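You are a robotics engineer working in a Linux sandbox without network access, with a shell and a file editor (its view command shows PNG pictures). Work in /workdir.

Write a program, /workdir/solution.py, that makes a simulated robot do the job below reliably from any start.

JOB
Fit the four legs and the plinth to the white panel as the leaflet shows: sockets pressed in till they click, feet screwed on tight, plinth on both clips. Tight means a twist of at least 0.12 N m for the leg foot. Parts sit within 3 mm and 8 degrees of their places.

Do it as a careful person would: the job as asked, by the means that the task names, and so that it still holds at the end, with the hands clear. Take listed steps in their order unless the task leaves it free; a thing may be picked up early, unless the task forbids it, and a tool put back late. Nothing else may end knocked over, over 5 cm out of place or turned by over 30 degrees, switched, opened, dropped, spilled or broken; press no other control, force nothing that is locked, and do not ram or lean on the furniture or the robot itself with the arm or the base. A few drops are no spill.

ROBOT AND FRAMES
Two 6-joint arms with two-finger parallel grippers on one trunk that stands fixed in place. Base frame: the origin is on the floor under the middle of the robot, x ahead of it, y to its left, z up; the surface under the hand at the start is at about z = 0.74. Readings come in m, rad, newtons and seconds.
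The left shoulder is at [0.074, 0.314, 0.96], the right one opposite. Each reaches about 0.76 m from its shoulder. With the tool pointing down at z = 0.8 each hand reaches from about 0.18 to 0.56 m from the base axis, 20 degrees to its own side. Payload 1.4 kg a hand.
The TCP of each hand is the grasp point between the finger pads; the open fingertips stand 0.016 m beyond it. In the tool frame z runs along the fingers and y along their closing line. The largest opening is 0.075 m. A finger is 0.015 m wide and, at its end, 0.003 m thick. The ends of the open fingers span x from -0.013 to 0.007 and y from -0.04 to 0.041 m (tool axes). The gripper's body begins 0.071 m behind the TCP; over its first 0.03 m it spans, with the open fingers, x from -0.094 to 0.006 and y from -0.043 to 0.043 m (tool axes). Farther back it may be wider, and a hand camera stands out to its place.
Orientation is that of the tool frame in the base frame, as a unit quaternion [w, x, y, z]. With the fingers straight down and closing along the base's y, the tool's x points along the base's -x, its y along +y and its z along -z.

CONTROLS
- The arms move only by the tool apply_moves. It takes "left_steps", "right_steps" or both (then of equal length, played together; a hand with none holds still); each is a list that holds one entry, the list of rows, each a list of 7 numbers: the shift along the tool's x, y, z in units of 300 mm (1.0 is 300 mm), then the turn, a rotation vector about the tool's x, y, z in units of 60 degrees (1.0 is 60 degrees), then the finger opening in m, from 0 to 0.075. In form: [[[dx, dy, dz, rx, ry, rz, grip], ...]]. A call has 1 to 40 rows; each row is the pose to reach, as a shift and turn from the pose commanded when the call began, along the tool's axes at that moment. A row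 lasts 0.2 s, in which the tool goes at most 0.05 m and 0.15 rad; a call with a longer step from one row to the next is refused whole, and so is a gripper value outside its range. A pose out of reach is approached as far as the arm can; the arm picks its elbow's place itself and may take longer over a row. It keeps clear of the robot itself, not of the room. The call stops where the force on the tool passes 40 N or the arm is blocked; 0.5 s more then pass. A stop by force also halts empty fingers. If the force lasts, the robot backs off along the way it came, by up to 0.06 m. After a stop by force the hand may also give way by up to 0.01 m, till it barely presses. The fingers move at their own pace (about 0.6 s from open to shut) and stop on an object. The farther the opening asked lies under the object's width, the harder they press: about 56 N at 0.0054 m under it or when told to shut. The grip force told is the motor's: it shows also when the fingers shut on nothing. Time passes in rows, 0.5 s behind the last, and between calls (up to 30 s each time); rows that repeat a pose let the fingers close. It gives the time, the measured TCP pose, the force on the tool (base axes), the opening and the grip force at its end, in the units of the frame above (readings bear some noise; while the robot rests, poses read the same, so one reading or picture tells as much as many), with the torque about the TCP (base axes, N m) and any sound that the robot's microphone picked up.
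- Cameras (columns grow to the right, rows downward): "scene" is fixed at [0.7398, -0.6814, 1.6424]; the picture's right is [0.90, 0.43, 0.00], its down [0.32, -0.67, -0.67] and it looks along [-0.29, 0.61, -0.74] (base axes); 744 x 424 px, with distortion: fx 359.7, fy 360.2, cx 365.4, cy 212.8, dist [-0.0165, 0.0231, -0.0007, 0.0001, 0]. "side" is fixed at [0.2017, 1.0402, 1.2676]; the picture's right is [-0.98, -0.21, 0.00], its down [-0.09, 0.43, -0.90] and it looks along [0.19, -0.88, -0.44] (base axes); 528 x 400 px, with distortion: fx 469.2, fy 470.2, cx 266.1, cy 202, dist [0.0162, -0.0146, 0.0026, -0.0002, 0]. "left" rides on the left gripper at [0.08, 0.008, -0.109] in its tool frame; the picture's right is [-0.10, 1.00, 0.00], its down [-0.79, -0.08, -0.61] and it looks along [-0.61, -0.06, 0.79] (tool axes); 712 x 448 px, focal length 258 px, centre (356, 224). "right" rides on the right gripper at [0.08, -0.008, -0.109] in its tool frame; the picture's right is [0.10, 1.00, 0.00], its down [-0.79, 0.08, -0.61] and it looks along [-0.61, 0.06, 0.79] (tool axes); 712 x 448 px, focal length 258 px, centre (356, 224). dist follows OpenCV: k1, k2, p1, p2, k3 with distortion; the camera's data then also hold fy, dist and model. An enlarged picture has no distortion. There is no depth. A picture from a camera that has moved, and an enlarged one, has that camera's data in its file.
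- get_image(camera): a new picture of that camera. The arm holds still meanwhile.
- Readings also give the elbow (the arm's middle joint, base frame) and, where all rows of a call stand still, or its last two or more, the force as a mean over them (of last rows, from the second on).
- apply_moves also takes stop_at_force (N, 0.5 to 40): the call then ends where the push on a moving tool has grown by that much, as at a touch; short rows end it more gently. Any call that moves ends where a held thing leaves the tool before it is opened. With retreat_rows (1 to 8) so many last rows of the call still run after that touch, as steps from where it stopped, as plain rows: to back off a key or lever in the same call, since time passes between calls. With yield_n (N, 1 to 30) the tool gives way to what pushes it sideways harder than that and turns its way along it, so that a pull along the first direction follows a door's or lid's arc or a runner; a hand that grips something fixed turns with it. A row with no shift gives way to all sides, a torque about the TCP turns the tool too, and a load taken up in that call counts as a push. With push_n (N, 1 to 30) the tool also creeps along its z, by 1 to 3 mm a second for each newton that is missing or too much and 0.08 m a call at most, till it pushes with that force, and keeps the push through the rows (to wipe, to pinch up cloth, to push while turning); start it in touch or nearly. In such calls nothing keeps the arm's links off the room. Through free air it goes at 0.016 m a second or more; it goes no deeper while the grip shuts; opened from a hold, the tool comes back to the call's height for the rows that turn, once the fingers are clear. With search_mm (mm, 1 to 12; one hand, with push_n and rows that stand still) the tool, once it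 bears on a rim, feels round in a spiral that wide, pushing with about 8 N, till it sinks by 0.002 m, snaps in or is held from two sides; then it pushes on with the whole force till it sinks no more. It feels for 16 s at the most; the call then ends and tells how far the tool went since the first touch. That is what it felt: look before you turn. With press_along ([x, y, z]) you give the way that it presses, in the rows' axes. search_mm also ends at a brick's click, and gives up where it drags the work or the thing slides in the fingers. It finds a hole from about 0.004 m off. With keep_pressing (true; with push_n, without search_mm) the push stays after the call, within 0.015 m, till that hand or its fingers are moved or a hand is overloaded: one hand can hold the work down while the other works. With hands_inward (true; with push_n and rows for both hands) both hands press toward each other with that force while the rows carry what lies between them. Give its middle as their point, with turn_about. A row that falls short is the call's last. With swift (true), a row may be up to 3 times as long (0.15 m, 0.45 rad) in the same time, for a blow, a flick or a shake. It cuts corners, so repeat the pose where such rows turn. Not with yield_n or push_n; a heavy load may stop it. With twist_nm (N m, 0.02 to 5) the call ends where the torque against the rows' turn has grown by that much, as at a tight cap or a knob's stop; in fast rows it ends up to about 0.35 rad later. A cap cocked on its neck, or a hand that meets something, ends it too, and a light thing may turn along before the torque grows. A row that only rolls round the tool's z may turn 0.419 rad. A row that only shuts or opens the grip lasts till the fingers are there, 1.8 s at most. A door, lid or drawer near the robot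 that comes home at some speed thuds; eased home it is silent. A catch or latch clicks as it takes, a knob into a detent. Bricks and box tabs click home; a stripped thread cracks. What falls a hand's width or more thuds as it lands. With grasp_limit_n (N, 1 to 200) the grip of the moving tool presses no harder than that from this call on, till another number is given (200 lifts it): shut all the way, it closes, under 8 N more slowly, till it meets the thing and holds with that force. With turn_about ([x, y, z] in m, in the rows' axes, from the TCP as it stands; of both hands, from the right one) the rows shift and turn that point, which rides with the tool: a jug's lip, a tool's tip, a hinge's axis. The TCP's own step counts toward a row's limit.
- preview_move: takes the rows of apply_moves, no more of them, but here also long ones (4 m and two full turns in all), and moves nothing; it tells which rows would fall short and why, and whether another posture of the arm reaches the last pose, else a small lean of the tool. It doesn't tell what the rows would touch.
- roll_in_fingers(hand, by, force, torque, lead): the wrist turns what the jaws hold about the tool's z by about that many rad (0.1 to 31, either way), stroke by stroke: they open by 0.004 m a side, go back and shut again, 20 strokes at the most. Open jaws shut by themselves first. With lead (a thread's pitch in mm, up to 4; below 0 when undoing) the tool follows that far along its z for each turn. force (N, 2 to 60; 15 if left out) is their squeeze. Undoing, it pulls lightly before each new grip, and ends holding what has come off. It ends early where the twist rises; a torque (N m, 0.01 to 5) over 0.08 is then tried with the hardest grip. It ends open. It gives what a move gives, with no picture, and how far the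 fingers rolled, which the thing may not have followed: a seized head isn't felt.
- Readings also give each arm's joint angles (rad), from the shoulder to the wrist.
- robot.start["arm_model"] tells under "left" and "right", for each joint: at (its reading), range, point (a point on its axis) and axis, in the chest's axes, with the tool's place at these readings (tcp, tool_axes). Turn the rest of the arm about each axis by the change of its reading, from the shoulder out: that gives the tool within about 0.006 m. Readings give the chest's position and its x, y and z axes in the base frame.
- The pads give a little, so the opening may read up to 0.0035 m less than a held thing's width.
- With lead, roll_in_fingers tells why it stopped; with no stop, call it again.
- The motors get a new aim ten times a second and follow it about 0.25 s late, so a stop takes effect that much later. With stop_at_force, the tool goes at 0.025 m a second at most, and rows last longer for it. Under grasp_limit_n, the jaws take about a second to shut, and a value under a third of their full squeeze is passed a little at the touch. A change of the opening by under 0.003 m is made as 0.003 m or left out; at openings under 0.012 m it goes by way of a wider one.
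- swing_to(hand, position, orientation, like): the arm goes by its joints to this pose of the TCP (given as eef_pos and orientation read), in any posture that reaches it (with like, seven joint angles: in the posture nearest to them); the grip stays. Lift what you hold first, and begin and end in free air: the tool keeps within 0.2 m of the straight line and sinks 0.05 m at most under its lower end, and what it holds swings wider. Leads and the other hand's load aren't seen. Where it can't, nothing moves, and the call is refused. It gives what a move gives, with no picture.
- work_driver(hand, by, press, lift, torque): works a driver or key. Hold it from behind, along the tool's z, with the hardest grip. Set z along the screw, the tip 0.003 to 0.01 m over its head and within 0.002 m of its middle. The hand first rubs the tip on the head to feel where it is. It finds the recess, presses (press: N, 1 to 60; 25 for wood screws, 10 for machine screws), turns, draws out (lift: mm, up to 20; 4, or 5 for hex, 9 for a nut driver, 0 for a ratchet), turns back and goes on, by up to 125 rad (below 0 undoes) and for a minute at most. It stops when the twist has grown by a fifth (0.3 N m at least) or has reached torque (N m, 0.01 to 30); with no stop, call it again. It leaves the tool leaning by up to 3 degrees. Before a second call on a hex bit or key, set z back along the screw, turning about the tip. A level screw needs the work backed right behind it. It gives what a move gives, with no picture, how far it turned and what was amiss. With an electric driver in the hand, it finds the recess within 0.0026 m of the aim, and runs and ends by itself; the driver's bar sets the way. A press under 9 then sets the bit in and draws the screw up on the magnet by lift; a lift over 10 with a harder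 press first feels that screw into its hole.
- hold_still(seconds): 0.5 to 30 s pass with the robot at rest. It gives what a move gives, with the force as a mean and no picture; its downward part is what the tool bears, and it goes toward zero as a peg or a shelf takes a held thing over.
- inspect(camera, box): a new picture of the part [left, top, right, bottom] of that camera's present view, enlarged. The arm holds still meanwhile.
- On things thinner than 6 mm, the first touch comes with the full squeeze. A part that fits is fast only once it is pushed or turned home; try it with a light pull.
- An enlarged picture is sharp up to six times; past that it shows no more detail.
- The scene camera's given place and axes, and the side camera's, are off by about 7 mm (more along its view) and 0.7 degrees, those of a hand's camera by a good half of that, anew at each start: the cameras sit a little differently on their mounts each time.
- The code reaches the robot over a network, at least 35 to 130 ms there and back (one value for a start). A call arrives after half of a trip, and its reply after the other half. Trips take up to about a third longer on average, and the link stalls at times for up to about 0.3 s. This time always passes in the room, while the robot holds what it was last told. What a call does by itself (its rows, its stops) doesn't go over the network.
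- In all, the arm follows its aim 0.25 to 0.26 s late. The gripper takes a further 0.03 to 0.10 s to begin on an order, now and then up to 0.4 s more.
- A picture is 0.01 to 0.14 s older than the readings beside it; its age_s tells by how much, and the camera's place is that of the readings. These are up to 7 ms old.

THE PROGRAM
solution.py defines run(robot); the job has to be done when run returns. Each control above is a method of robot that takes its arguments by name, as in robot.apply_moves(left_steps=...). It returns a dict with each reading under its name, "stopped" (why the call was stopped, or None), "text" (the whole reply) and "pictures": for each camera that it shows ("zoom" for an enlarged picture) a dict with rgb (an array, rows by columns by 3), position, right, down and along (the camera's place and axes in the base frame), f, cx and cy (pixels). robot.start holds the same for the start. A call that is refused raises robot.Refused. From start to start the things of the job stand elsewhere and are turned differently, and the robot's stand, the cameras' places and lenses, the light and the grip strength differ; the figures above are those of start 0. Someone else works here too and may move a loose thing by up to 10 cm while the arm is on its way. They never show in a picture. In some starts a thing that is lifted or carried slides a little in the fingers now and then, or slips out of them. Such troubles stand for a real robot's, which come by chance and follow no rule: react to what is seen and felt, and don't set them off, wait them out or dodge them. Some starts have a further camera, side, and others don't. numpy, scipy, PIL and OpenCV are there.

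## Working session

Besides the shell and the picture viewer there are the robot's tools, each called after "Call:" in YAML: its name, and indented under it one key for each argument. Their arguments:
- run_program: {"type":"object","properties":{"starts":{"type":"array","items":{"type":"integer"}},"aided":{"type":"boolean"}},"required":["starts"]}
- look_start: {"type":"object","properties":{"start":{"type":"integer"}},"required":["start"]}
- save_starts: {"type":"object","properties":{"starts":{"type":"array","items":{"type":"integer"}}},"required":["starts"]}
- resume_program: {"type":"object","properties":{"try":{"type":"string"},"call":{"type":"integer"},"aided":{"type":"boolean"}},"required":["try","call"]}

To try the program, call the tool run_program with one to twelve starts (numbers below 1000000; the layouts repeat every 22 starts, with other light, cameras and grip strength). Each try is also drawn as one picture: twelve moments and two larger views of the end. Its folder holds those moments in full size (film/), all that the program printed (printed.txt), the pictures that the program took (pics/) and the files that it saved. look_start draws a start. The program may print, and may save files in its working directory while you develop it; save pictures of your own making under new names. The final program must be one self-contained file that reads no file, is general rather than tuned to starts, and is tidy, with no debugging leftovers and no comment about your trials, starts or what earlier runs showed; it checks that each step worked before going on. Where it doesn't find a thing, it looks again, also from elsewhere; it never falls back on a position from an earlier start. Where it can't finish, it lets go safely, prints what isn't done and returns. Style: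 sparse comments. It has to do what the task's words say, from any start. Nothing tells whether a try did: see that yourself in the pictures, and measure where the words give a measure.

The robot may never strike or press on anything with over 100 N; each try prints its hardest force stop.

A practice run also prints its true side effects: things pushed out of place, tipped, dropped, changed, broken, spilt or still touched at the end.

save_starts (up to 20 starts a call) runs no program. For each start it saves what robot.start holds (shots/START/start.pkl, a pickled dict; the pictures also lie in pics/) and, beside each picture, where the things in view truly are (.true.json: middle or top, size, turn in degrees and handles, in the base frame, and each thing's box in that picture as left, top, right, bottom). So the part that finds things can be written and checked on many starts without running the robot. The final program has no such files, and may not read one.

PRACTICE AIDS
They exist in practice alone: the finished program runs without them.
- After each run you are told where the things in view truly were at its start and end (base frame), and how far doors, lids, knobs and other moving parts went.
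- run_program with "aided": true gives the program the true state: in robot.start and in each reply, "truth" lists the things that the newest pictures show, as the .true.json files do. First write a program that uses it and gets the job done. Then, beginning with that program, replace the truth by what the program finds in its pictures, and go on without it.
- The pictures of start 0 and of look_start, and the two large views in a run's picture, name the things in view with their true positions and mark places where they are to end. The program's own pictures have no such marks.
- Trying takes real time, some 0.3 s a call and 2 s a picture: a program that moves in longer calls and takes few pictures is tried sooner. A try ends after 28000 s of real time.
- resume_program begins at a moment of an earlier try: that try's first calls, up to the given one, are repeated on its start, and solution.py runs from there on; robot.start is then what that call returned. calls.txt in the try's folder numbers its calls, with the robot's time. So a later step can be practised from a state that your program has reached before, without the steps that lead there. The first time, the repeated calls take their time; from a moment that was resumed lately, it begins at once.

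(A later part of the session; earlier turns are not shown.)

```bash
cd /workdir/dev; sed -n 1,370p p9_steps.py
```

```text
# ---------------------------------------------------------------- the steps

# The palm meets the tube's top before a clip is quite down, so the clip is let go a little higher.
HOVER, CLIP_DROP = 0.06, 0.02
# How a part enters: its slant in degrees, how far its seat gives way, and the depth that shows it is in (mm).
ENTRIES = {"socket": (8, 0, 3.5), "tube": (5, 0, 3.5), "clip": (-6, 8, 4.2), "foot": (0, 0, 3.5)}
# Offsets (mm, toward the arm and across) at which a part is tried, in three rounds.
TRIES = [[(0, 0), (0, 1.5), (0, -1.5)], [(0, 0), (2, 0), (-2, 0)], [(0, 3), (0, -3), (2, 2), (2, -2), (-2, 2), (-2, -2)]]
THREAD_TURNS = 4.0
# With this grip the turning fingers slip on the foot before its thread is at risk; the hands must feel TIGHT.
TURNING_GRIP, TIGHT = 12, 0.23
PLINTH_WEIGHT = 5.2
# The plinth creeps away from the arm while the panel takes its weight.
CREEP = np.array([1.0, 2.1, 0]) * MM
# Heights of the plinth over the panel: where its rails meet the clips, and where it is brought up to them.
ON_CLIPS, OVER_CLIPS = 0.025, 0.034
# How far before its place the plinth waits, in the air and on the panel.
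STAND_OFF, BEFORE_CLIPS = 0.018, 0.013
SIDE_STANDS = [(55, 20, 0.24), (80, 20, 0.24)]
STANDS_ROUND = [(85, 20, 0.24), (50, 20, 0.24), (15, 20, 0.24), (-20, 20, 0.24)]
LEG_STANDS = [(75, 25, 0.28), (10, 25, 0.28)]
PLINTH_STANDS = [(65, 30, 0.32), (40, 30, 0.33), (15, 35, 0.35)]


class Job(Bench):
    """The steps of the leaflet."""

    def __init__(self, robot):
        super().__init__(robot)
        self.done = set()

    # Getting a part into its seat.

    def sight_seat(self, arm, kind, hole, anew):
        """Measures the place where the held part has to enter, and the part anew if asked; gives that place."""
        under = SEATS[kind][0]
        support = self.panel if under == "panel" else self.legs[hole][under]
        local = np.r_[hole, 0] * MM if under == "panel" else support.points[:, 2].max() * Z
        mouth = Body("mouth", support.T @ pose(local), [Round(-30, 0, 25, BLACK)])
        view = self.check_hold(arm, mouth) if anew else None
        arm.held.T = arm.T @ arm.hold
        for body in {"panel": [support], "socket": [support, self.panel], "tube": [support]}[under]:
            view = arm.look() if body is self.panel else view or self.close_up(arm, arm.held, mouth)
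            view.hidden.append(arm.held)
            seen, others = Body(body.kind, body.T), [other for other in self.near(body) if other is not arm.held]
            spreads = {"panel": [4, 4, 1, 0.3, 0.3, 1], "socket": [4, 4, 1, 0.5, 0.5, 1], "tube": [5, 5, 1, 2, 2, 1]}
            found, count, _ = refine(seen, [view], hinged(seen, mouth.T, spreads[body.kind]), others,
                                     (8, 5, 3, 1.5, 1, 0.7), step=2 * MM)
            log("seat", body.kind, "%.2f" % found, count, (gap(mouth.T, seen.T @ inv(body.T) @ mouth.T) * 1e3).round(1))
            view.hidden.pop()
            show(view, [seen, arm.held], others, "seat")
            if found > 0.4 and count > 25:
                place = apply(seen.T @ inv(body.T), mouth.T[:3, 3])
                if body is self.panel:
                    self.shift_panel(seen.T)
                else:
                    body.T = seen.T
                return place
        return mouth.T[:3, 3] if not anew or under == "socket" else None

    def hover(self, arm, hole, T):
        """Brings the held part close over its seat, which it would enter at T; gives the seat's measured place."""
        kind = arm.held.kind
        self.travel(arm, arm.joints(nudged(T, HOVER * Z) @ inv(arm.hold)))
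        mouth = self.sight_seat(arm, kind, hole, True)
        if mouth is None:
            arm.glide(nudged(T, HOVER / 2 * Z) @ inv(arm.hold), 0.3)
            mouth = self.sight_seat(arm, kind, hole, True)
        if mouth is None:
            raise Trouble(f"the place for the {kind} is not to be seen")
        arm.glide(pose(mouth + 0.014 * Z, T[:3, :3]) @ inv(arm.hold), 0.3)
        return mouth if kind == "foot" else self.sight_seat(arm, kind, hole, False)

    def enter(self, arm, mouth, R, aside):
        """Tries to get the held part's end into or over the mouth. It is slanted so that its low edge dips, and drawn to the wall."""
        slant, play, depth = ENTRIES[arm.held.kind]
        inward = unit((arm.base - mouth) * [1, 1, 0])
        across, arc = np.cross(Z, inward), arm.rates()[:3, 1]
        target = mouth + (aside[0] - 2 * (slant != 0)) * MM * inward + aside[1] * MM * across
        slanted = turn(across * slant * DEG) @ R
        arm.glide(pose(target + 0.007 * arc / arc[2], slanted) @ inv(arm.hold), 0.2)
        arm.trim(pose(target))
        arm.lower(mouth[2] - 0.006)
        log("  poke", ((arm.tip - mouth) @ np.c_[inward, across, Z] * 1e3).round(1))
        for drag in (0.7, 1.4, 2.1, 2.8, 3.5, 4, 4, 4.5, 5) if slant else (0, 0):
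            gone = (arm.tip - target) @ inward
            if arm.tip[2] < mouth[2] - depth * MM or gone > 0.007 + 1.5 * play * MM:
                break
            at = target + max(gone, min(gone + 0.003, play * MM)) * inward
            arm.bear(pose([*at[:2], arm.tip[2] - 0.002], slanted), drag * inward - 2.5 * Z)
            log("  drag", ((arm.tip - mouth) @ np.c_[inward, across, Z] * 1e3).round(1), arm.force)
        if arm.tip[2] < mouth[2] - depth * MM:
            if arm.held.kind == "socket":
                return True
            for _ in range(3):
                at = arm.tip + (mouth - arm.tip) * (play > 0) / 2
                arm.bear(pose([*at[:2], arm.tip[2] - 0.004], R), -1.5 * Z)
                log("  sink", ((arm.tip - mouth) @ np.c_[inward, across, Z] * 1e3).round(1), arm.force)
                if arm.tip[2] < mouth[2] - 0.008:
                    return True
        arm.ease()
        arm.glide(nudged(arm.T, (mouth[2] + 0.01 - arm.tip[2]) * Z), 0.2)
        return False

    def insert(self, kind, hole, span=0):
        """Fetches a part and gets its end into or onto its seat; gives the arm and the part's pose when home."""
        short = CLIP_DROP * (kind == "clip")
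        slide = SEATS[kind][2] * MM - short
        rises = (slide / 2, slide + 0.01, slide + HOVER)
        end = self.options(kind, self.home(kind, hole, short), rises, reserve=0.3)
        arm = self.fetch(kind, ndimage.minimum_filter1d(end, 2 * span + 1, mode="wrap").max(2))
        for tries in TRIES:
            home = self.turned(arm, [self.home(kind, hole, short)], rises, span)
            self.tried[1:] = [(arm, home @ inv(arm.hold))]
            mouth, R = self.hover(arm, hole, nudged(home, slide * Z)), home[:3, :3]
            for aside in tries:
                if self.enter(arm, mouth, R, aside):
                    arm.held.T, arm.held.fitted, self.legs[hole][kind] = self.home(kind, hole), True, arm.held
                    return arm, pose([*(mouth if kind == "clip" else arm.tip)[:2], mouth[2] - slide], R)
        raise Trouble(f"the {kind} doesn't go in")

    def plan_regrip(self, part, home):
        """The arm and grasp for a part in its seat, and the pose nearest to home that they bring it to; or None."""
        way, (tools, widths) = gap(part.T, home)[5], grasps(part.kind)
        for most in np.array([75, 50, 30, 20, 12, 7]) * DEG:
            goal = nudged(home, w=Z * (np.clip(way, -most, most) - way))
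            rating = np.min([self.options(part.kind, between(part.T, goal, t), (), part) for t in (0, 0.5, 1)], 0)
            if np.isfinite(rating.max()):
                side, k, heading = np.unravel_index(rating.argmax(), rating.shape)
                log("regrip", self.arms[side].side, "%.0f of %.0f" % (np.clip(way, -most, most) / DEG, way / DEG), "%.2f" % rating.max())
                return self.arms[side], tools[k, heading], widths[k], goal
        return None

    def regrip(self, part, home):
        plan = self.plan_regrip(part, home)
        if not plan:
            raise Trouble(f"the {part.kind} can't be gripped again")
        arm, tool, width, goal = plan
        self.park(self.other(arm))
        self.take(arm, part, tool, width)
        return arm, pose([*arm.tip[:2], goal[2, 3]], goal[:3, :3])

    def begin(self, kind, hole, span=0):
        if kind in self.legs[hole]:
            return self.regrip(self.legs[hole][kind], self.home(kind, hole))
        return self.insert(kind, hole, span)

    def finish(self, arm, hole, over=0.0):
        """Lets go of the part and sees that it stands in its place, or so far over it."""
        part = arm.held
        arm.ease()
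        self.let_go(arm)
        part.T = home = self.home(part.kind, hole, over)
        try:
            self.relook(arm, part)
        except Lost:
            self.measure(arm, part, SIDE_STANDS, [3, 3, 6, 2, 2, 5])
        if part.T[2, 3] - home[2, 3] > 0.004:
            raise Trouble(f"the {part.kind} stands too high")

    def press_in(self, arm, home):
        """Pushes harder and harder on the held part till its socket clicks; a bare socket is also rocked once."""
        for force in (4, 9, 14, 18, 21, 24, 26, 28, 30, 33, 36):
            for rock in [0 * Z, *ring(4 * (force == 24 and arm.held.kind == "socket"))]:
                stopped = arm.bear(pose([*home[:2, 3], arm.tip[2] - MM], turn(rock * 5 * DEG) @ home[:3, :3]), -force * Z)
                log("  press", force, rock.round(), ((arm.tip - home[:3, 3]) * 1e3).round(1), arm.force)
                if arm.held.clicked or stopped and not rock.any():
                    return

    def sight_socket(self, arm, hole):
        """Measures a socket that hasn't clicked; tells whether it is right down all the same."""
        socket = self.legs[hole]["socket"]
        socket.T = self.home("socket", hole, 0.003)
        self.measure(arm, socket, SIDE_STANDS, [2, 2, 4, 6, 6, 0.1], [nudged(socket.T, w=way * 8 * DEG) for way in ring(6)])
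        log("socket off", (gap(self.home("socket", hole), socket.T) * 1e3).round(1))
        return socket.T[2, 3] - self.home("socket", hole)[2, 3] < 1.5 * MM and lean(socket.T) < 2 * DEG

    def fit_socket(self, hole):
        for again in range(3):
            arm, home = self.begin("socket", hole)
            self.press_in(arm, home)
            if arm.held.clicked:
                arm.bear(home, -2 * Z)
                return self.finish(arm, hole)
            arm.ease()
            self.let_go(arm)
            if self.sight_socket(arm, hole) and again:
                return None
        raise Trouble("the socket didn't click")

    def slide_home(self, arm, home, force):
        arm.glide(nudged(home, 0.002 * Z) @ inv(arm.hold), 0.22)
        log("  slid", ((arm.tip - home[:3, 3]) * 1e3).round(1), arm.force)
        for push in (force, 2 * force, 3 * force):
            arm.bear(pose([*home[:2, 3], min(arm.tip[2], home[2, 3] + 0.004) - MM], home[:3, :3]), -push * Z)
            log("  press", ((arm.tip - home[:3, 3]) * 1e3).round(1), arm.force)
            if arm.tip[2] < home[2, 3] + MM:
                break

    def fit_tube(self, hole):
        arm, home = self.begin("tube", hole)
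        self.slide_home(arm, home, 6)
        self.finish(arm, hole)

    def fit_clip(self, hole):
        arm, home = self.begin("clip", hole)
        self.slide_home(arm, home, 2)
        self.finish(arm, hole)
        self.align_clip(hole)

    def sight_clip(self, arm, hole):
        """How far the clip's tab is turned away from the plinth's place."""
        clip, home = self.legs[hole]["clip"], self.home("clip", hole)
        guesses = [nudged(home, w=Z * by * DEG) for by in range(0, 360, 18)]
        for stands in (SIDE_STANDS, STANDS_ROUND):
            clip.T = pose(home[:3, 3], turn(Z * turn_of(clip.T)[2]))
            self.measure(arm, clip, stands, [1.5, 1.5, 1.5, 1, 1, 15], guesses)
            log("clip off", gap(home, clip.T)[5] / DEG)
            if abs(gap(home, clip.T)[5]) < 15 * DEG:
                break
        return abs(gap(home, clip.T)[5])

    def align_clip(self, hole):
        """Turns the clip's tab toward the plinth's place, in several goes if there is little room."""
        clip, looker, allowed = self.legs[hole]["clip"], self.arms[hole[1] < 0], [2, 2, 2.5, 6]
        for _ in range(16):
            self.park(self.other(looker))
            off = self.sight_clip(looker, hole) / DEG
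            if off < allowed[0] or off < 6 and not self.plan_regrip(clip, self.home("clip", hole)):
                return
            if off < 12 and len(allowed) > 1:
                allowed.pop(0)
            arm, clip.T = self.regrip(clip, self.home("clip", hole))
            arm.glide(nudged(clip.T, 0.002 * Z) @ inv(arm.hold), 0.2)
            arm.ease()
            self.let_go(arm)
        raise Trouble("the clip doesn't point at the plinth's place")

    # Screwing.

    def swing(self, arm, frame, start, end, push=None):
        """Leads the hand round the frame's axis from one heading to another."""
        headings = np.linspace(start, end, int(abs(end - start) / 8) + 2)[1:]
        path = arm.joints(np.array([frame @ pose(R=turn(Z * heading * DEG)) for heading in headings]) @ inv(arm.hold))
        arm.follow(path, 1.0 if push is None else 0.9, push=push)

    def take_foot(self, arm, hole, tool, heading, approach, limit=FULL_GRIP):
        """Grips the foot on its tube; gives the frame to turn it about."""
        foot = self.legs[hole]["foot"]
        self.take(arm, foot, pose(R=turn(Z * heading * DEG)) @ tool, 0.051, approach, limit)
        arm.hold = inv(tool)
        return pose(foot.T[:3, 3], self.panel.T[:3, :3])

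    def plan_run_in(self, hole):
        """The hand and grasp that turn the foot best, and the headings between which they do."""
        tools, bodies = self.home("foot", hole) @ FOOT_TURNS, self.bodies(*self.legs[hole].values()) + FIXTURES
        rating = np.array([ratings(arm, tools, 0.051, bodies, (THREAD,), 0.25) for arm in self.arms])
        spans = range(2, 9)
        rating = np.array([ndimage.minimum_filter1d(rating, 2 * span + 1, mode="wrap") + 0.8 * np.log(span) for span in spans])
        if not np.isfinite(rating.max()):
            raise Trouble("no hand finds room to turn the foot")
        span, side, row, heading = np.unravel_index(rating.argmax(), rating.shape)
        log("run in", self.arms[side].side, "tilt", 8 * row, "span", 20 * spans[span], "%.2f" % rating.max())
        return self.arms[side], FOOT_TURNS[row, 0], 10 * (heading + spans[span]), 10 * (heading - spans[span])

    def fit_foot(self, hole):
        """Sets a foot into its tube and runs it in; the push keeps the tube from turning along."""
        if "foot" not in self.legs[hole]:
            arm, home = self.insert("foot", hole, 2)
            arm.glide(nudged(home, THREAD * Z) @ inv(arm.hold), 0.2)
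            self.swing(arm, nudged(home, THREAD * Z), 0, -20, -6 * Z)
            log("  rests", ((arm.tip - home[:3, 3]) * 1e3).round(1), arm.force)
            self.finish(arm, hole, THREAD)
        arm, tool, start, end = self.plan_run_in(hole)
        self.park(self.other(arm))
        frame, floor = self.take_foot(arm, hole, tool, start, APPROACH), self.home("foot", hole)[2, 3]
        strokes = int(np.ceil(THREAD_TURNS * 360 / (start - end)))
        end, top = start - THREAD_TURNS * 360 / strokes, frame[2, 3]
        for done in range(strokes):
            if done:
                arm.work_fingers(0.067)
                self.swing(arm, frame, end, start)
                arm.work_fingers(0.0)
            if abs(arm.width - 0.05) > 0.004:
                raise Lost("the fingers missed the foot")
            frame[2, 3] = max(top - THREAD * (done + 1) / strokes, floor)
            self.swing(arm, frame, start, end, -9 * Z)
            log("  stroke", ((arm.tip - frame[:3, 3]) * 1e3).round(1), arm.force, arm.twist, arm.width)
        self.let_go(arm)
        self.legs[hole]["foot"].T = self.home("foot", hole)

    def plan_tightening(self, hole):
        """A rating; the hand that holds the tube and its grasp; the grasp of the other hand and its middle heading."""
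        leg, best = self.legs[hole], (-np.inf,)
        holds, turns = self.home("tube", hole) @ TUBE_HOLDS, self.home("foot", hole) @ FOOT_TURNS
        for holder in self.arms:
            turner = self.other(holder)
            first = ratings(holder, holds, 0.034, self.bodies(leg["tube"]) + FIXTURES, (), 0.2, FROM_THE_SIDE)
            first -= self.doubts(holder, holds)
            for at in zip(*np.unravel_index(np.argsort(-first, None), first.shape)):
                if first[at] > best[0] - 0.5:
                    bodies = self.bodies(*leg.values()) + FIXTURES + as_obstacle(holder, holder.joints(holds[at]), 0.04)
                    second = ratings(turner, turns, 0.051, bodies, (), 0.2, FROM_THE_SIDE) - self.doubts(turner, turns)
                    second = ndimage.minimum_filter1d(second, 5, mode="wrap")
                    row, heading = np.unravel_index(second.argmax(), second.shape)
                    value = min(first[at], second.max()) + 0.1 * (first[at] + second.max())
                    if value > best[0]:
                        best = value, holder, TUBE_HOLDS[at], FOOT_TURNS[row, 0], 10 * heading
        log("tightening", "%.2f" % best[0], best[1:] and (best[1].side, "holder tilt %.0f" % (np.arccos(-best[2][2, 2]) / DEG), "turner tilt %.0f" % (np.arccos(-best[3][2, 2]) / DEG)))
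        return best

    def settle(self, hole):
        for kind in {"tube", "foot"} & set(self.legs[hole]):
            self.legs[hole][kind].T = self.home(kind, hole)

    def tighten(self, hole):
        """One hand holds the tube and feels the twist, while the other turns the foot till its fingers slip."""
        self.settle(hole)
        value, *plan = self.plan_tightening(hole)
        if value < 1:
            self.draw_nearer(lambda T: -np.abs(apply(T, np.r_[hole, 0] * MM)) @ [15, 45, 0])
            value, *plan = self.plan_tightening(hole)
        if not plan:
            raise Trouble("the hands find no room to tighten the foot")
        holder, hold, tool, middle = plan
        turner = self.other(holder)
        self.park(turner)
        self.take(holder, self.legs[hole]["tube"], hold, 0.034, FROM_THE_SIDE)
        frame = self.take_foot(turner, hole, tool, middle + 20, FROM_THE_SIDE, TURNING_GRIP)
        holder.note(turner.reply)
        unloaded, felt, grip = holder.twist, [], TURNING_GRIP
        while len(felt) < 50:
            self.swing(turner, frame, middle + 20, middle - 20)
            holder.note(turner.reply)
            twists = unloaded - holder.twist, turner.twist
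            felt.append(min(np.mean(twists), 1.5 * min(twists)))
            log("  twist %.2f %.2f" % (unloaded - holder.twist, turner.twist), grip, turner.reply[turner.side + "_finger_force"], ((turner.tip - frame[:3, 3]) * 1e3).round(1))
            if len(felt) > 1 and min(felt[-2:]) > TIGHT:
                break
            if len(felt) > 1 and TIGHT / 3 < felt[-1] < TIGHT:
                grip = min(grip + 2, 2 * TURNING_GRIP)
            turner.work_fingers(0.067, grip)
            self.swing(turner, frame, middle - 20, middle + 20)
            turner.work_fingers(0.0, grip)
        else:
            raise Trouble("the foot doesn't get tight")
        self.done.add(("tighten", hole))
        for arm in (turner, holder):
            self.let_go(arm)
            self.park(arm)
        self.settle(hole)

    def leg_off(self, hole):
        """Measures a leg; gives how far its foot is off its place, with any rise counted twice."""
        self.settle(hole)
        self.legs[hole]["socket"].T = self.home("socket", hole)
        looker, parts = self.arms[hole[1] < 0], [self.legs[hole][kind] for kind in ("socket", "tube", "foot")]
        leg = joined(parts)
        self.park(self.other(looker))
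        self.measure(looker, leg, LEG_STANDS, [1, 1, 2, 3, 3, 0.1], [nudged(leg.T, w=way * 2.5 * DEG) for way in ring(4)], parts)
        off = gap(parts[2].T, leg.T @ inv(parts[0].T) @ parts[2].T)
        log("leg off", hole, (off[:3] * 1e3).round(1), (off[3:5] / DEG).round(1))
        return max(norm(off[:2]), 2 * off[2])

    def check_leg(self, hole):
        """Sees that a leg has stayed upright under load; if not, presses it in again by its foot."""
        for allowed in (2.2, 2.6, 3):
            if self.leg_off(hole) < allowed * MM:
```

```bash
cd /workdir/dev; sed -n 371,730p p9_steps.py; cat h.py
```

```text
                return
            arm, tool, start, end = self.plan_run_in(hole)
            self.park(self.other(arm))
            self.take_foot(arm, hole, tool, (start + end) / 2, APPROACH)
            arm.held.clicked, home = False, self.home("foot", hole) @ pose(R=turn(Z * (start + end) / 2 * DEG))
            self.press_in(arm, home)
            arm.bear(home, -4 * Z)
            arm.ease()
            self.let_go(arm)
        raise Trouble("the leg doesn't stand upright")

    # The plinth.

    def plinth_ways(self, panel):
        """Ratings by arm and grasp for bringing the plinth onto its clips, with the panel at this pose."""
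        tools, widths = grasps("plinth")
        change, home = panel @ inv(self.panel.T), self.home("plinth")
        bodies = FIXTURES + [Body(part.kind, change @ part.T) for part in self.fitted() if part.kind != "plinth"]
        poses = np.array([change @ home @ T @ tools for T in (pose(), pose([STAND_OFF, 0, OVER_CLIPS]))])
        return np.array([np.min([ratings(arm, T, widths, bodies, (), 0.2, FROM_THE_SIDE) for T in poses], 0)
                         for arm in self.arms])[..., 0]

    def drawn(self, hole, pull):
        """Where the panel slides to when the leg in this hole is drawn so far."""
        T = self.panel.T
        for _ in range(8):
            lever = T[:3, :3] @ np.r_[hole, 0] * MM
            w = np.cross(lever, pull / 8) / (0.16 ** 2 + lever @ lever)
            T = nudged(T, pull / 8 - np.cross(w, lever), w)
        return T

    def place_worth(self, T, reach):
        """What reach makes of the panel at T, less a charge for lying far from its first place or close to other things."""
        moved = gap(self.table, T)
        excess = max(norm(moved[:3]) / 0.041, norm(moved[3:]) / (20 * DEG), 1) - 1
        if excess > 0.1:
            return -np.inf
        room = clearance(apply(T, self.panel.points)[None], 0.0, self.unfitted(), 0.018, False)[0]
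        return reach(T) - 4 * excess - 30 * (0.018 - room) - 9 * (room < 0.002)

    def plan_draw(self, reach):
        """The hand, leg, grasp and pull that bring the panel to where reach rates it best; None if there is no gain."""
        best, plan = reach(self.panel.T) + 0.4, None
        pulls = square_grid(np.arange(-70, 41, 10), np.arange(-45, 46, 5)).reshape(-1, 3) * MM
        options = [(self.place_worth(self.drawn(hole, pull), reach) - 3 * norm(pull) - 0.3 * (hole in FAR), hole, pull)
                   for hole, pull in itertools.product(HOLES, pulls)]
        for value, hole, pull in sorted(options, key=lambda option: -option[0]):
            if value <= best:
                break
            tools = self.legs[hole]["tube"].T @ TUBE_HOLDS
            ends = ((tools, self.bodies(self.legs[hole]["tube"]) + FIXTURES),
                    (self.drawn(hole, pull) @ inv(self.panel.T) @ tools, self.unfitted()))
            rating = np.array([np.min([ratings(arm, at, 0.034, near, (), 0.2, FROM_THE_SIDE) for at, near in ends], 0)
                               - self.doubts(arm, tools) - 20 * TUBE_HOLDS[..., 2, 3] for arm in self.arms])
            if np.isfinite(rating.max()):
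                side, *at = np.unravel_index(rating.argmax(), rating.shape)
                log("draw", "%.2f -> %.2f" % (best - 0.4, value), self.arms[side].side, hole, pull, gap(self.table, self.drawn(hole, pull)))
                return self.arms[side], hole, TUBE_HOLDS[tuple(at)], pull
        return None

    def plan_detour(self, reach):
        """The next pull toward a good place for the panel that no single pull gets it to."""
        def apart(A, B):
            return norm(apply(A, self.panel.points) - apply(B, self.panel.points)).mean()

        places = [nudged(self.table, shift * MM, Z * angle * DEG) for angle in range(-18, 19, 4)
                  for shift in square_grid(np.arange(-40, 21, 8), np.arange(-32, 33, 8)).reshape(-1, 3)]
        worth, goal = max(((self.place_worth(T, reach) - 15 * apart(T, self.panel.T), T) for T in places), key=lambda place: place[0])
        log("detour", "%.2f" % worth, gap(self.table, goal))
        return self.plan_draw(lambda T: -100 * apart(T, goal)) if np.isfinite(worth) else None

    def draw_panel(self, arm, hole, tool, pull):
        """Slides the panel a little by one of its legs."""
        self.park(self.other(arm))
        self.take(arm, self.legs[hole]["tube"], tool, 0.034, FROM_THE_SIDE)
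        start, goal = arm.tip, self.drawn(hole, pull) @ inv(self.panel.T) @ arm.T
        for force in np.arange(2.5, 13, 0.8):
            arm.glide(goal, 0.2, force * unit(pull) - 4 * Z)
            log("  drawn", force, (arm.tip - start) * 1e3, arm.force)
            if (arm.tip - start - pull) @ unit(pull) > -0.005:
                break
        self.shift_panel(self.drawn(hole, (arm.tip - start) * [1, 1, 0]))
        arm.ease()
        self.let_go(arm)
        self.settle(hole)
        views = [self.view(arm, self.panel.T[:3, 3], aside, 18, 0.4) for aside in (-35, 0, 35)]
        self.find_panel([view for view in views if view])
        self.done.discard(("check_leg", hole))

    def draw_nearer(self, reach):
        for _ in range(6):
            plan = self.plan_draw(reach) or reach(self.panel.T) == -np.inf and self.plan_detour(reach)
            if not plan:
                break
            self.draw_panel(*plan)

    def carry(self, arm, goal):
        """Carries the plinth upright to the goal, by way of a place beside it if the straight way is too close."""
        start, bodies, best = arm.T @ arm.hold, self.around(arm), (-np.inf,)
        for out, aside in itertools.product((0, 0.02, 0.04), (0, -0.05, -0.1, -0.15)):
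            via = goal @ pose([out, -aside * arm.sign, 0.006]) @ inv(arm.hold)
            path = np.vstack([arm.line(via), arm.line(goal @ inv(arm.hold), via)])
            if slack(path).min() > 0:
                room = min(clearance(carried(arm, path, arm.held, arm.hold), 0.0, bodies).min(),
                           clearance(*arm_cloud(arm, path, arm.width), bodies).min())
                best = max(best, (min(room, 0.015) - 0.01 * (out - aside), path), key=lambda way: way[0])
        log("carry", best[0])
        if best[0] < 0.002:
            raise Trouble("the plinth finds no free way")
        arm.follow(best[1], 0.35)

    def hang(self, arm, T, rise=0.0):
        """Brings the plinth to where the shoulder alone would lower it by rise onto T."""
        arc = arm.rates()[:, 1]
        T = nudged(T, *(rise * arc / arc[2]).reshape(2, 3)) @ inv(arm.hold)
        arm.glide(T, 0.15)
        arm.correct(T, 0.0025, 5)

    def sight_plinth(self, arm, plinth):
        """Measures the plinth with the other hand's camera; gives how far it is off its place, in the panel's axes."""
        if arm.held:
            plinth.T = arm.T @ arm.hold
        guesses = [plinth.T @ pose(shift) for shift in ring(4) * [0.015, 0.011, 0]]
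        self.measure(self.other(arm), plinth, PLINTH_STANDS, [6, 6, 5, 3, 2, 2], guesses)
        arm.hold = inv(arm.T) @ plinth.T
        log("plinth off", self.plinth_off(plinth.T)[:3] * 1e3, self.plinth_off(plinth.T)[3:] / DEG)
        return self.plinth_off(plinth.T)

    def plinth_off(self, T):
        return gap(pose(), inv(self.home("plinth")) @ T)

    def on_panel(self, T):
        return norm(self.plinth_off(T)[:2]) < 0.04

    def on_clips(self, T):
        return (abs(self.plinth_off(T)[[0, 1, 2, 5]]) < [0.0045, 0.009, ON_CLIPS - 0.007, 2.5 * DEG]).all()

    def plinth_starts(self):
        """The plinth, and the ratings by arm and grasp for lifting it."""
        if not self.loose("plinth"):
            raise Lost("the plinth is not to be seen")
        plinth = self.loose("plinth")[0]
        return plinth, self.options("plinth", plinth.T, (0.06,), plinth)[..., 0]

    def take_plinth(self):
        (plinth, start), end = self.plinth_starts(), self.plinth_ways(self.panel.T)
        if self.on_panel(plinth.T):
            start = end
        rating = np.minimum(start, end) + 0.1 * (start + end)
        if not np.isfinite(rating.max()):
            self.done.discard(("bring_into_reach", None))
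            raise Trouble("the plinth can't be brought to its place")
        side, k = np.unravel_index(rating.argmax(), rating.shape)
        arm, (tools, widths) = self.arms[side], grasps("plinth")
        log("plinth grasp", arm.side, k, start[side, k], end[side, k])
        self.park(self.other(arm))
        self.take(arm, plinth, tools[k, 0], widths[k], FROM_THE_SIDE if start is end else APPROACH)
        arm.load, arm.way_out = PLINTH_WEIGHT, FROM_THE_SIDE
        return arm

    def slide_on(self, arm, aside):
        """Tries to lower the plinth's rails over both clips, with its back lying against their heads."""
        home = self.home("plinth")
        tabs = [apply(inv(home) @ self.legs[hole]["clip"].T, 0.029 * X)[1] for hole in FAR]
        target = home @ pose([-0.0045, np.mean(tabs) + aside * MM, ON_CLIPS])
        self.hang(arm, target @ pose(0.002 * X), 0.009)
        arm.trim(target, (0, 2))
        log("  trimmed", (apply(inv(home), arm.tip) * 1e3).round(1), gap(home, arm.T @ arm.hold)[3:] / DEG)
        arm.lower(target[2, 3] - 0.012, 2)
        log("  lowered", (apply(inv(home), arm.tip) * 1e3).round(1), arm.force)
        if arm.tip[2] < target[2, 3] - 0.007:
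            arm.lower(target[2, 3] - 0.016)
            self.sight_plinth(arm, arm.held)
            if self.on_clips(arm.held.T):
                return True
        arm.ease()
        arm.lower(target[2, 3] + 0.009)
        return False

    def engage(self, arm):
        """Lifts the plinth and brings it down on the clips."""
        T, hover = arm.T, self.home("plinth") @ pose([STAND_OFF, 0, OVER_CLIPS])
        level = max(arm.tip[2] + 0.03, TABLE + 0.065) - arm.tip[2]
        for rise in (0.75 * level, level):
            arm.glide(nudged(T, rise * Z), 0.15)
            arm.weigh()
        self.carry(arm, hover)
        arm.weigh()
        for again, offsets in enumerate(((0, 1.8, -1.8), (0, -1, 1), (0, 3, -3))):
            self.hang(arm, hover)
            if again and max(self.sight_clip(self.other(arm), hole) for hole in FAR) > 6 * DEG:
                raise Trouble("a clip has turned")
            self.sight_plinth(arm, arm.held)
            checkpoint(self, arm.robot, "hover")
            if any(self.slide_on(arm, aside) for aside in offsets):
                return
        raise Trouble("the plinth doesn't go onto the clips")

    def stand(self, arm, T):
        """Sets the held plinth down at T."""
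        self.hang(arm, T, 0.005)
        arm.trim(T, (0, 2))
        log("  trimmed", (apply(inv(T), arm.tip) * 1e3).round(1), gap(T, arm.T @ arm.hold)[3:] / DEG)
        arm.lower(T[2, 3] - 0.002, 3)
        log("  lowered", (apply(inv(T), arm.tip) * 1e3).round(1), arm.force)
        arm.unload()
        log("  stood", (apply(inv(T), arm.tip) * 1e3).round(1), arm.force)
        self.let_go(arm)

    def stand_before_clips(self, arm):
        T, hover = arm.T @ arm.hold, self.home("plinth") @ pose([STAND_OFF, 0, OVER_CLIPS])
        self.hang(arm, nudged(T, max(hover[2, 3] - T[2, 3], 0) * Z))
        (self.hang if self.on_panel(T) else self.carry)(arm, hover)
        self.stand(arm, self.home("plinth") @ pose(BEFORE_CLIPS * X))

    def in_rail(self, plinth, hole):
        """Whether the head of this leg's clip is seen to lie in the plinth's rail."""
        looker = self.arms[hole[1] < 0]
        self.park(self.other(looker))
        turned = self.sight_clip(looker, hole)
        head = apply(inv(plinth.T) @ self.legs[hole]["clip"].T, 0.033 * X)
        log("  head", head * 1e3)
        return turned < 9 * DEG and head[0] > -0.0065 and abs(head[1] - hole[1] * MM) < 0.005

    def bring_into_reach(self, _=None):
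        """Draws the panel to where a hand can set the plinth on it."""
        plinth, start = self.plinth_starts()
        if not self.on_panel(plinth.T):
            self.draw_nearer(lambda T: (self.plinth_ways(T) + np.minimum(start, 0)).max())

    def fit_plinth(self, _=None):
        plinth, missed = self.plinth_starts()[0], np.zeros(3)
        if self.on_panel(plinth.T):
            self.sight_plinth(self.arms[self.plinth_ways(self.panel.T).max(1).argmax()], plinth)
        if not self.on_clips(plinth.T):
            for hole in FAR:
                self.align_clip(hole)
            checkpoint(self, self.arms[0].robot, "drawn")
        for allowed in (2.0, 2.2, 2.4, 2.6):
            engaged = self.on_clips(plinth.T)
            arm = self.take_plinth()
            if engaged:
                self.hang(arm, self.home("plinth"), 0.008)
                self.sight_plinth(arm, plinth)
            else:
                self.engage(arm)
            self.stand(arm, self.home("plinth") @ pose(-missed - CREEP * [1, -arm.sign, 0]))
            off = self.sight_plinth(arm, plinth)
            if not all(self.in_rail(plinth, hole) for hole in FAR):
                self.stand_before_clips(self.take_plinth())
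                raise Trouble("a clip has missed its rail")
            if norm(off[:2]) + max(off[2] - 0.002, 0) < allowed * MM and abs(off[3:]).max() < 3 * DEG:
                return
            missed = np.clip(missed + 0.5 * off[:3] * [1, 1, 0], -0.002, 0.002)
        raise Trouble("the plinth doesn't stand in its place")

    # The whole job.

    def open_steps(self):
        """The steps still to do, in the leaflet's order; one whose part has gone is open again."""
        steps = [(name, hole) for name, _, holes in STEPS for hole in holes]
        self.done -= {(name, hole) for name, kind, holes in STEPS for hole in holes if hole and kind not in self.legs[hole]}
        return [step for step in steps if step not in self.done]

    def free(self, arm):
        """Empties the hand without dropping anything."""
        part = arm.held
        if part is None or part.fitted:
            if part:
                arm.ease()
            return self.let_go(arm)
        part.T = arm.T @ arm.hold
        if part.kind != "plinth":
            return self.set_down(arm, *self.stopovers(part))
        rest = next(body.T for body in self.things if body.kind == "rest")
        if self.on_clips(part.T):
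            self.stand(arm, self.home("plinth"))
        elif norm(gap(part.T, rest)[:3]) < 0.02:
            self.stand(arm, rest)
        else:
            self.stand_before_clips(arm)

    def withdraw(self):
        for arm in self.arms:
            self.free(arm)
        for arm in self.arms:
            self.park(arm)

    def give_up(self, arm):
        """Lowers whatever the hand still holds till it rests on something, and lets go."""
        while arm.held and not arm.held.fitted and arm.tip[2] > TABLE:
            level = arm.tip[2]
            arm.glide(nudged(arm.T, -0.015 * Z), 0.2)
            if arm.tip[2] > level - 0.006:
                break
        self.let_go(arm)
        self.park(arm)


STEPS = [("fit_socket", "socket", HOLES), ("fit_tube", "tube", HOLES), ("fit_clip", "clip", FAR),
         ("fit_foot", "foot", HOLES), ("tighten", "foot", HOLES), ("bring_into_reach", "plinth", [None]),
         ("check_leg", "foot", HOLES), ("fit_plinth", "plinth", [None])]
FAULTS = (Trouble, ArithmeticError, ValueError, LookupError, cv2.error)


def describe(name, hole):
    place = f" ({'far' if hole in FAR else 'near'} {'left' if hole[1] > 0 else 'right'} leg)" if hole else ""
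    return name.replace("_", " ") + place


def work(job, unsure=True):
    failures = collections.Counter()
    while steps := job.open_steps():
        name, hole = step = steps[0]
        try:
            if unsure:
                job.withdraw()
                job.take_stock()
                unsure = False
                checkpoint(job, job.arms[0].robot, "stock")
                continue
            log("#####", name, hole, "t%.0f" % job.arms[0].reply["clock"], "t%.0f" % job.arms[1].reply["clock"])
            job.tried = []
            getattr(job, name)(hole)
            job.done.add(step)
            checkpoint(job, job.arms[0].robot, name)
        except FAULTS as fault:
            print(f"{describe(*step)}: {fault}")
            log("!!!!!", traceback.format_exc()[-900:] if not isinstance(fault, Trouble) else fault)
            snapshot(job)
            job.failed += job.tried
            job.tried, unsure = [], True
            failures[step] += 1
            if failures[step] > MOST_FAILURES:
                break
    for clear in (job.withdraw, *(functools.partial(job.give_up, arm) for arm in job.arms)):
        try:
            clear()
        except FAULTS as fault:
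            print(f"clearing the hands: {fault}")
    left = [describe(*step) for step in job.open_steps()]
    print("Not done: " + ", ".join(left) if left else "All steps are done.")


MOST_FAILURES = 8


def run(robot):
    work(Job(robot))
import pickle,time,sys,traceback
np.set_printoptions(precision=4,suppress=True,linewidth=190)
LOG=open('log.txt','w')
def log(*a): print(*a,file=LOG,flush=True)
KNOWN=('stops so far','clock','left_','right_','chest','left joints','right joints')
class Logged:
    def __init__(s,r): s.r=r;s.start=r.start;s.Refused=r.Refused;s.n=0;s.truth=r.start.get('truth')
    def __getattr__(s,name):
        def f(**kw):
            s.n+=1
            try: rep=getattr(s.r,name)(**kw)
            except s.r.Refused as e: log('  #%d'%s.n,name,'REFUSED',e);raise
            if 'truth' in rep: s.truth=rep['truth']
            if 'clock' in rep:
                extra=[l for l in rep['text'].split('\n') if l and not l.startswith(KNOWN) and not l.startswith('truth')]
                opt={k:v for k,v in kw.items() if not k.endswith('_steps') and k not in('position','orientation')}
                if extra or opt: log('  #%d'%s.n,'t%.0f'%rep['clock'],name,opt or '',' | '.join(extra))
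            return rep
        return f
class _P(pickle.Pickler):
    def persistent_id(s,o):
        if isinstance(o,Logged): return ('robot',)
        if isinstance(o,type) and globals().get(o.__name__) is o and o.__name__ in ('Arm','Bench','Job','Body','Round','Block','View','Part','Grasp'): return ('class',o.__name__)
        if o is UNSEEN: return ('class','UNSEEN')
class _U(pickle.Unpickler):
    def persistent_load(s,i): return s.robot if i[0]=='robot' else globals()[i[1]]
def checkpoint(B,robot,tag='',extra=None):
    with open('state_%d.pkl'%robot.n,'wb') as f: _P(f).dump((B,extra))
    log('== checkpoint',robot.n,tag)
def restore(robot,run,n):
    with open('/workdir/runs/%s/state_%d.pkl'%(run,n),'rb') as f:
        u=_U(f);u.robot=robot;robot.n=n;return u.load()
def packed(v): return dict(rgb=v.rgb,f=v.f,cx=v.centre[0]+PIXEL_ORIGIN,cy=v.centre[1]+PIXEL_ORIGIN,T=v.T,hidden=[(b.T) for b in v.hidden],width=v.width)
_n=[0]
def show(view,bodies,others=(),tag='',extra=None):
    im=np.clip(255*(view.rgb[:,:,::-1]/255.)**(1/1.4),0,255).astype('uint8').copy()
    for b in bodies:
        for u in expected_edges(b,view,[o for o in list(bodies)+list(others) if o is not b],2*MM,False,0.8*(b.kind=='clip'))[1]: cv2.circle(im,tuple(np.round(u*16).astype(int)),10,(0,255,0),-1,cv2.LINE_AA,4)
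    _n[0]+=1;cv2.imwrite('v%03d_%s.jpg'%(_n[0],tag),im)
    LOG.write('  [v%03d]\n'%_n[0]);v=copy.copy(view);v.rgb=cv2.imencode('.png',view.rgb)[1]
    with open('v%03d_%s.pkl'%(_n[0],tag),'wb') as f: _P(f).dump((v,[(b.kind,b.T,None if b.solids is SHAPES.get(b.kind) else b.solids) for b in bodies],[(b.kind,b.T,None if b.solids is SHAPES.get(b.kind) else b.solids) for b in others],extra))
def run2(robot): work(Job(robot))
def run(robot):
  try: run2(Logged(robot))
  except Exception: print(traceback.format_exc()[-300:]);log(traceback.format_exc())
def upgrade(B):
    if len(B.arms[0].errors)!=17:
        P=Body('panel',B.table.copy())
        for a in B.arms:
            a.sightings=[(q-PLAY*w,s,r) for q,w,s,r in a.sightings];a.errors=np.zeros(17);a.urge=a.way.copy();a.calibrate(P,a is B.arms[0])
        change=P.T@inv(B.table)
        for b in {id(b):b for b in B.things+[B.panel]}.values(): b.T=change@b.T
        B.table=P.T
    for k,v in dict(table=B.panel.T.copy(),surveys=1,done=set(),tried=[],failed=[]).items(): B.__dict__.setdefault(k,v)
    for a in B.arms:
        for k,v in dict(hold=pose(),limit=200,span=0.,way_out=(),load=0.,borne=np.zeros(6),twist=0.).items(): a.__dict__.setdefault(k,v)
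    for b in B.things:
        b.__dict__.setdefault('found',1.);b.__dict__.setdefault('clicked',False)
        if b.kind in SHAPES: b.solids=SHAPES[b.kind]
    return B
def truths(robot,at=None,tag='',names=None):
    if robot.truth is None: return
    robot.get_image(camera='scene')
    log('   T',tag,' | '.join('%s %s y%.0f t%.0f'%(t['name'],t['centre'],t['yaw'],t['tilt']) for t in robot.truth if (names and t['name'] in names) or at is not None and np.hypot(t['centre'][0]-at[0],t['centre'][1]-at[1])<0.03))
def load_view(path):
    with open(path,'rb') as f: v,b,o,extra=_U(f).load()
    v.rgb=cv2.imdecode(v.rgb,1);return v,[Body(*x) for x in b],[Body(*x) for x in o],extra
def snapshot(job):
    r=job.arms[0].robot;_n[0]+=1;ims=[]
    for cam in ('scene','left','right'):
        ims.append(cv2.resize(np.asarray(r.get_image(camera=cam)['pictures'][cam]['rgb'])[:,:,::-1],(712,424)))
    cv2.imwrite('v%03d_fault.jpg'%_n[0],np.hstack(ims));checkpoint(job,r,'fault')
```

```bash
cd /workdir/dev; cat LL; cat chk2.py; cat chk.py; ls ../runs | tail -12; for s in 37 44; do echo "== $s"; ./LL 066_start$s 170 | grep -n -B9 -A3 '!!!!!' | head -70; done
```

```text
#!/bin/bash
/workdir/dev/L $1 | grep -v "anchor\|^  \[v\|correct\|swing_to\|checkpoint\|drag\|poke\|trim\|^seated" | cut -c1-${2:-170}
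import sys,numpy as np
# line: name, four socket xy (mm), plinth xy (mm)
H=np.array([(65,-100),(65,100),(-95,-100),(-95,100)],float)
for l in sys.stdin:
    v=l.split();S=np.array(v[1:9],float).reshape(4,2);P=np.array(v[9:11],float);c=S.mean(0)
    best=min(((np.linalg.norm((S-c)[:,None]-((H-H.mean(0))@np.array([[np.cos(a),np.sin(a)],[-np.sin(a),np.cos(a)]]))[None],axis=2).min(1)**2).sum(),a) for a in np.radians(np.arange(-25,25,.02)))
    a=best[1];R=np.array([[np.cos(a),np.sin(a)],[-np.sin(a),np.cos(a)]]);d=(P-c)@R.T+H.mean(0)-[108.6,0]
    print(v[0],'yaw %.1f'%np.degrees(a),'plinth off',d.round(1),'%.1f'%np.hypot(*d))
"""dev/chk.py 'truth line at the end' : geometry check"""
import re,sys,numpy as np
def check(t):
    it=[(m[0].strip(),np.array([float(v) for v in m[1].split(',')]),float(m[2])) for m in re.findall(r'([a-z ]+) middle \[([^\]]+)\], turned ([-\d.]+)',t)]
    g=lambda n:[(p,y) for k,p,y in it if k==n]
    (p,yaw),=g('plinth board');a=np.radians(yaw+90);fw=np.array([np.cos(a),np.sin(a),0])
    s=sorted([p for p,_ in g('leg socket')],key=lambda p:p@fw);far=(s[2]+s[3])/2;fw=far-(s[0]+s[1])/2;fw/=np.linalg.norm(fw);sd=np.cross([0,0,1],fw)
    print('plinth dx %.1f dy %.1f z %.3f yaw %.1f'%((p-far)@fw*1e3-39.3,(p-far)@sd*1e3,p[2],yaw+90-np.degrees(np.arctan2(fw[1],fw[0]))),'clips',[(round(y-yaw),p[2]) for p,y in g('plinth clip')],'feet',[p[2] for p,_ in g('leg foot')])
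for l in sys.stdin:
    if l.strip(): check(l)
065_start34
065_start35
065_start38
065_start41
066_start26
066_start33
066_start37
066_start40
066_start44
066_start45
066_start46
066_start47
== 37
34-  press 9 [0. 0. 0.] [ 1.1 -1.3  0.7] [-5.2  3.8  9.3]
35-  #257 t343 apply_moves  heard: snap
36-  press 14 [0. 0. 0.] [ 1.4 -1.4 -4.6] [ 2.8 -1.7 14.3]
37-relook socket 0.71 151 [ 0.1  1.4 -0.7  5.9 -0.1 -0. ]
38-##### fit_socket (-95, -100) t350 t300
39-plan socket value 3.45 right [0.2871 0.1875 0.7662] lean 1 tilt 20 None
40-relook socket 0.77 167 [  1.9  -0.2   1.7 -16.  -18.1  -0.1]
41-grasp miss [-1.2 -0.  -2.6  2.   5.   0.7] open 0.075
42-  width 0.0536 0.043000000000000003
43:!!!!! the fingers missed the socket
44-panel 0.91 833 [ 0.2  0.6  0.3 -0.5  0.2  1.1]
45-leaflet 0.8701042
46-stock [('tube', 0.92, [0.452, 0.407, 0.803], 0), ('tube', 0.86, [0.522, 0.291, 0.803], 0), ('tube', 0.85, [0.543, 0.232, 0.802], 0), ('tube', 0.83, [0.265, 0.274, 0.802],
--
143-relook clip 0.75 82 [-5.1  0.  -0.9  4.  -3.8 -4.3]
144-measure clip 0.82 187 [-1.4 -0.3 -0.5  0.8 -8.1 15.1] first 0.82 187
145-clip off 0.6191773174437599
146-##### fit_clip (65, 100) t780 t829
147-plan clip value 2.06 left [0.2773 0.3653 0.7476] lean 1 tilt 46 None
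148-relook clip 0.99 143 [  0.1  -0.8   1.5 -14.8 -12.3   1.5]
149-grasp miss [-0.1  6.8  4.2 22.   7.7  2.9] open 0.074
150-  #617 t852 apply_moves  stopped in row 1 (left hand): the force on the tool passed its limit at 40 N (the readings are from after the stop); the commanded pose is now th
151-  width 0.0 0.042
152:!!!!! the fingers missed the clip
153-panel 0.93 595 [-1.1  0.4  0.3 -0.7  1.3 -3.4]
154-leaflet 0.9503408
155-stock [('foot', 0.8, [0.276, -0.305, 0.764], 0), ('foot', 0.73, [0.302, -0.432, 0.764], 1), ('foot', 0.78, [0.594, -0.321, 0.76], 1), ('foot', 0.8, [0.58, -0.403, 0.76], 
== 44
1-leaflet 0.8256572
2-stock [('tube', 0.82, [0.591, 0.254, 0.8], 1), ('tube', 0.71, [0.631, 0.396, 0.8], 1), ('tube', 0.8, [0.327, 0.552, 0.799], 0), ('tube', 0.72, [0.379, 0.547, 0.802], 1), 
3-##### fit_socket (65, -100) t67 t124
4-plan socket value 3.42 left [0.4947 0.3629 0.7593] lean 29 tilt 35 None
5-relook socket 0.77 120 [  0.2  -0.1  -0.4   2.6 -12.6  -0. ]
6-grasp miss [-2.2 -2.  -1.6  0.7  9.  -2. ] open 0.075
7-  width 0.0538 0.043000000000000003
8:!!!!! the fingers missed the socket
9-panel 0.79 874 [-0.5 -0.3  0.5 -0.7  4.3 -0.7]
10-leaflet 0.8281544
11-stock [('tube', 0.72, [0.631, 0.396, 0.8], 1), ('tube', 0.7, [0.589, 0.251, 0.801], 1), ('tube', 0.76, [0.38, 0.547, 0.8], 0), ('foot', 0.83, [0.316, -0.183, 0.763], 1), 
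12-##### fit_socket (65, -100) t198 t235
13-plan socket value 3.39 left [0.4958 0.3618 0.7592] lean 29 tilt 35 None
14-relook socket 0.77 132 [  0.5  -0.3  -0.1   1.  -19.5   2.5]
15-grasp miss [-1.6 -0.4  0.4  0.6  4.2  2.9] open 0.061
16-  width 0.0535 0.043000000000000003
17:!!!!! the fingers missed the socket
18-panel 0.83 876 [ 0.5 -0.1  0.3 -2.4 -0.3 -1.4]
19-leaflet 0.83496433
20-stock [('tube', 0.75, [0.588, 0.251, 0.802], 1), ('foot', 0.85, [0.464, -0.455, 0.762], 1), ('tube', 0.78, [0.38, 0.546, 0.8], 0), ('foot', 0.88, [0.619, -0.168, 0.763], 
```

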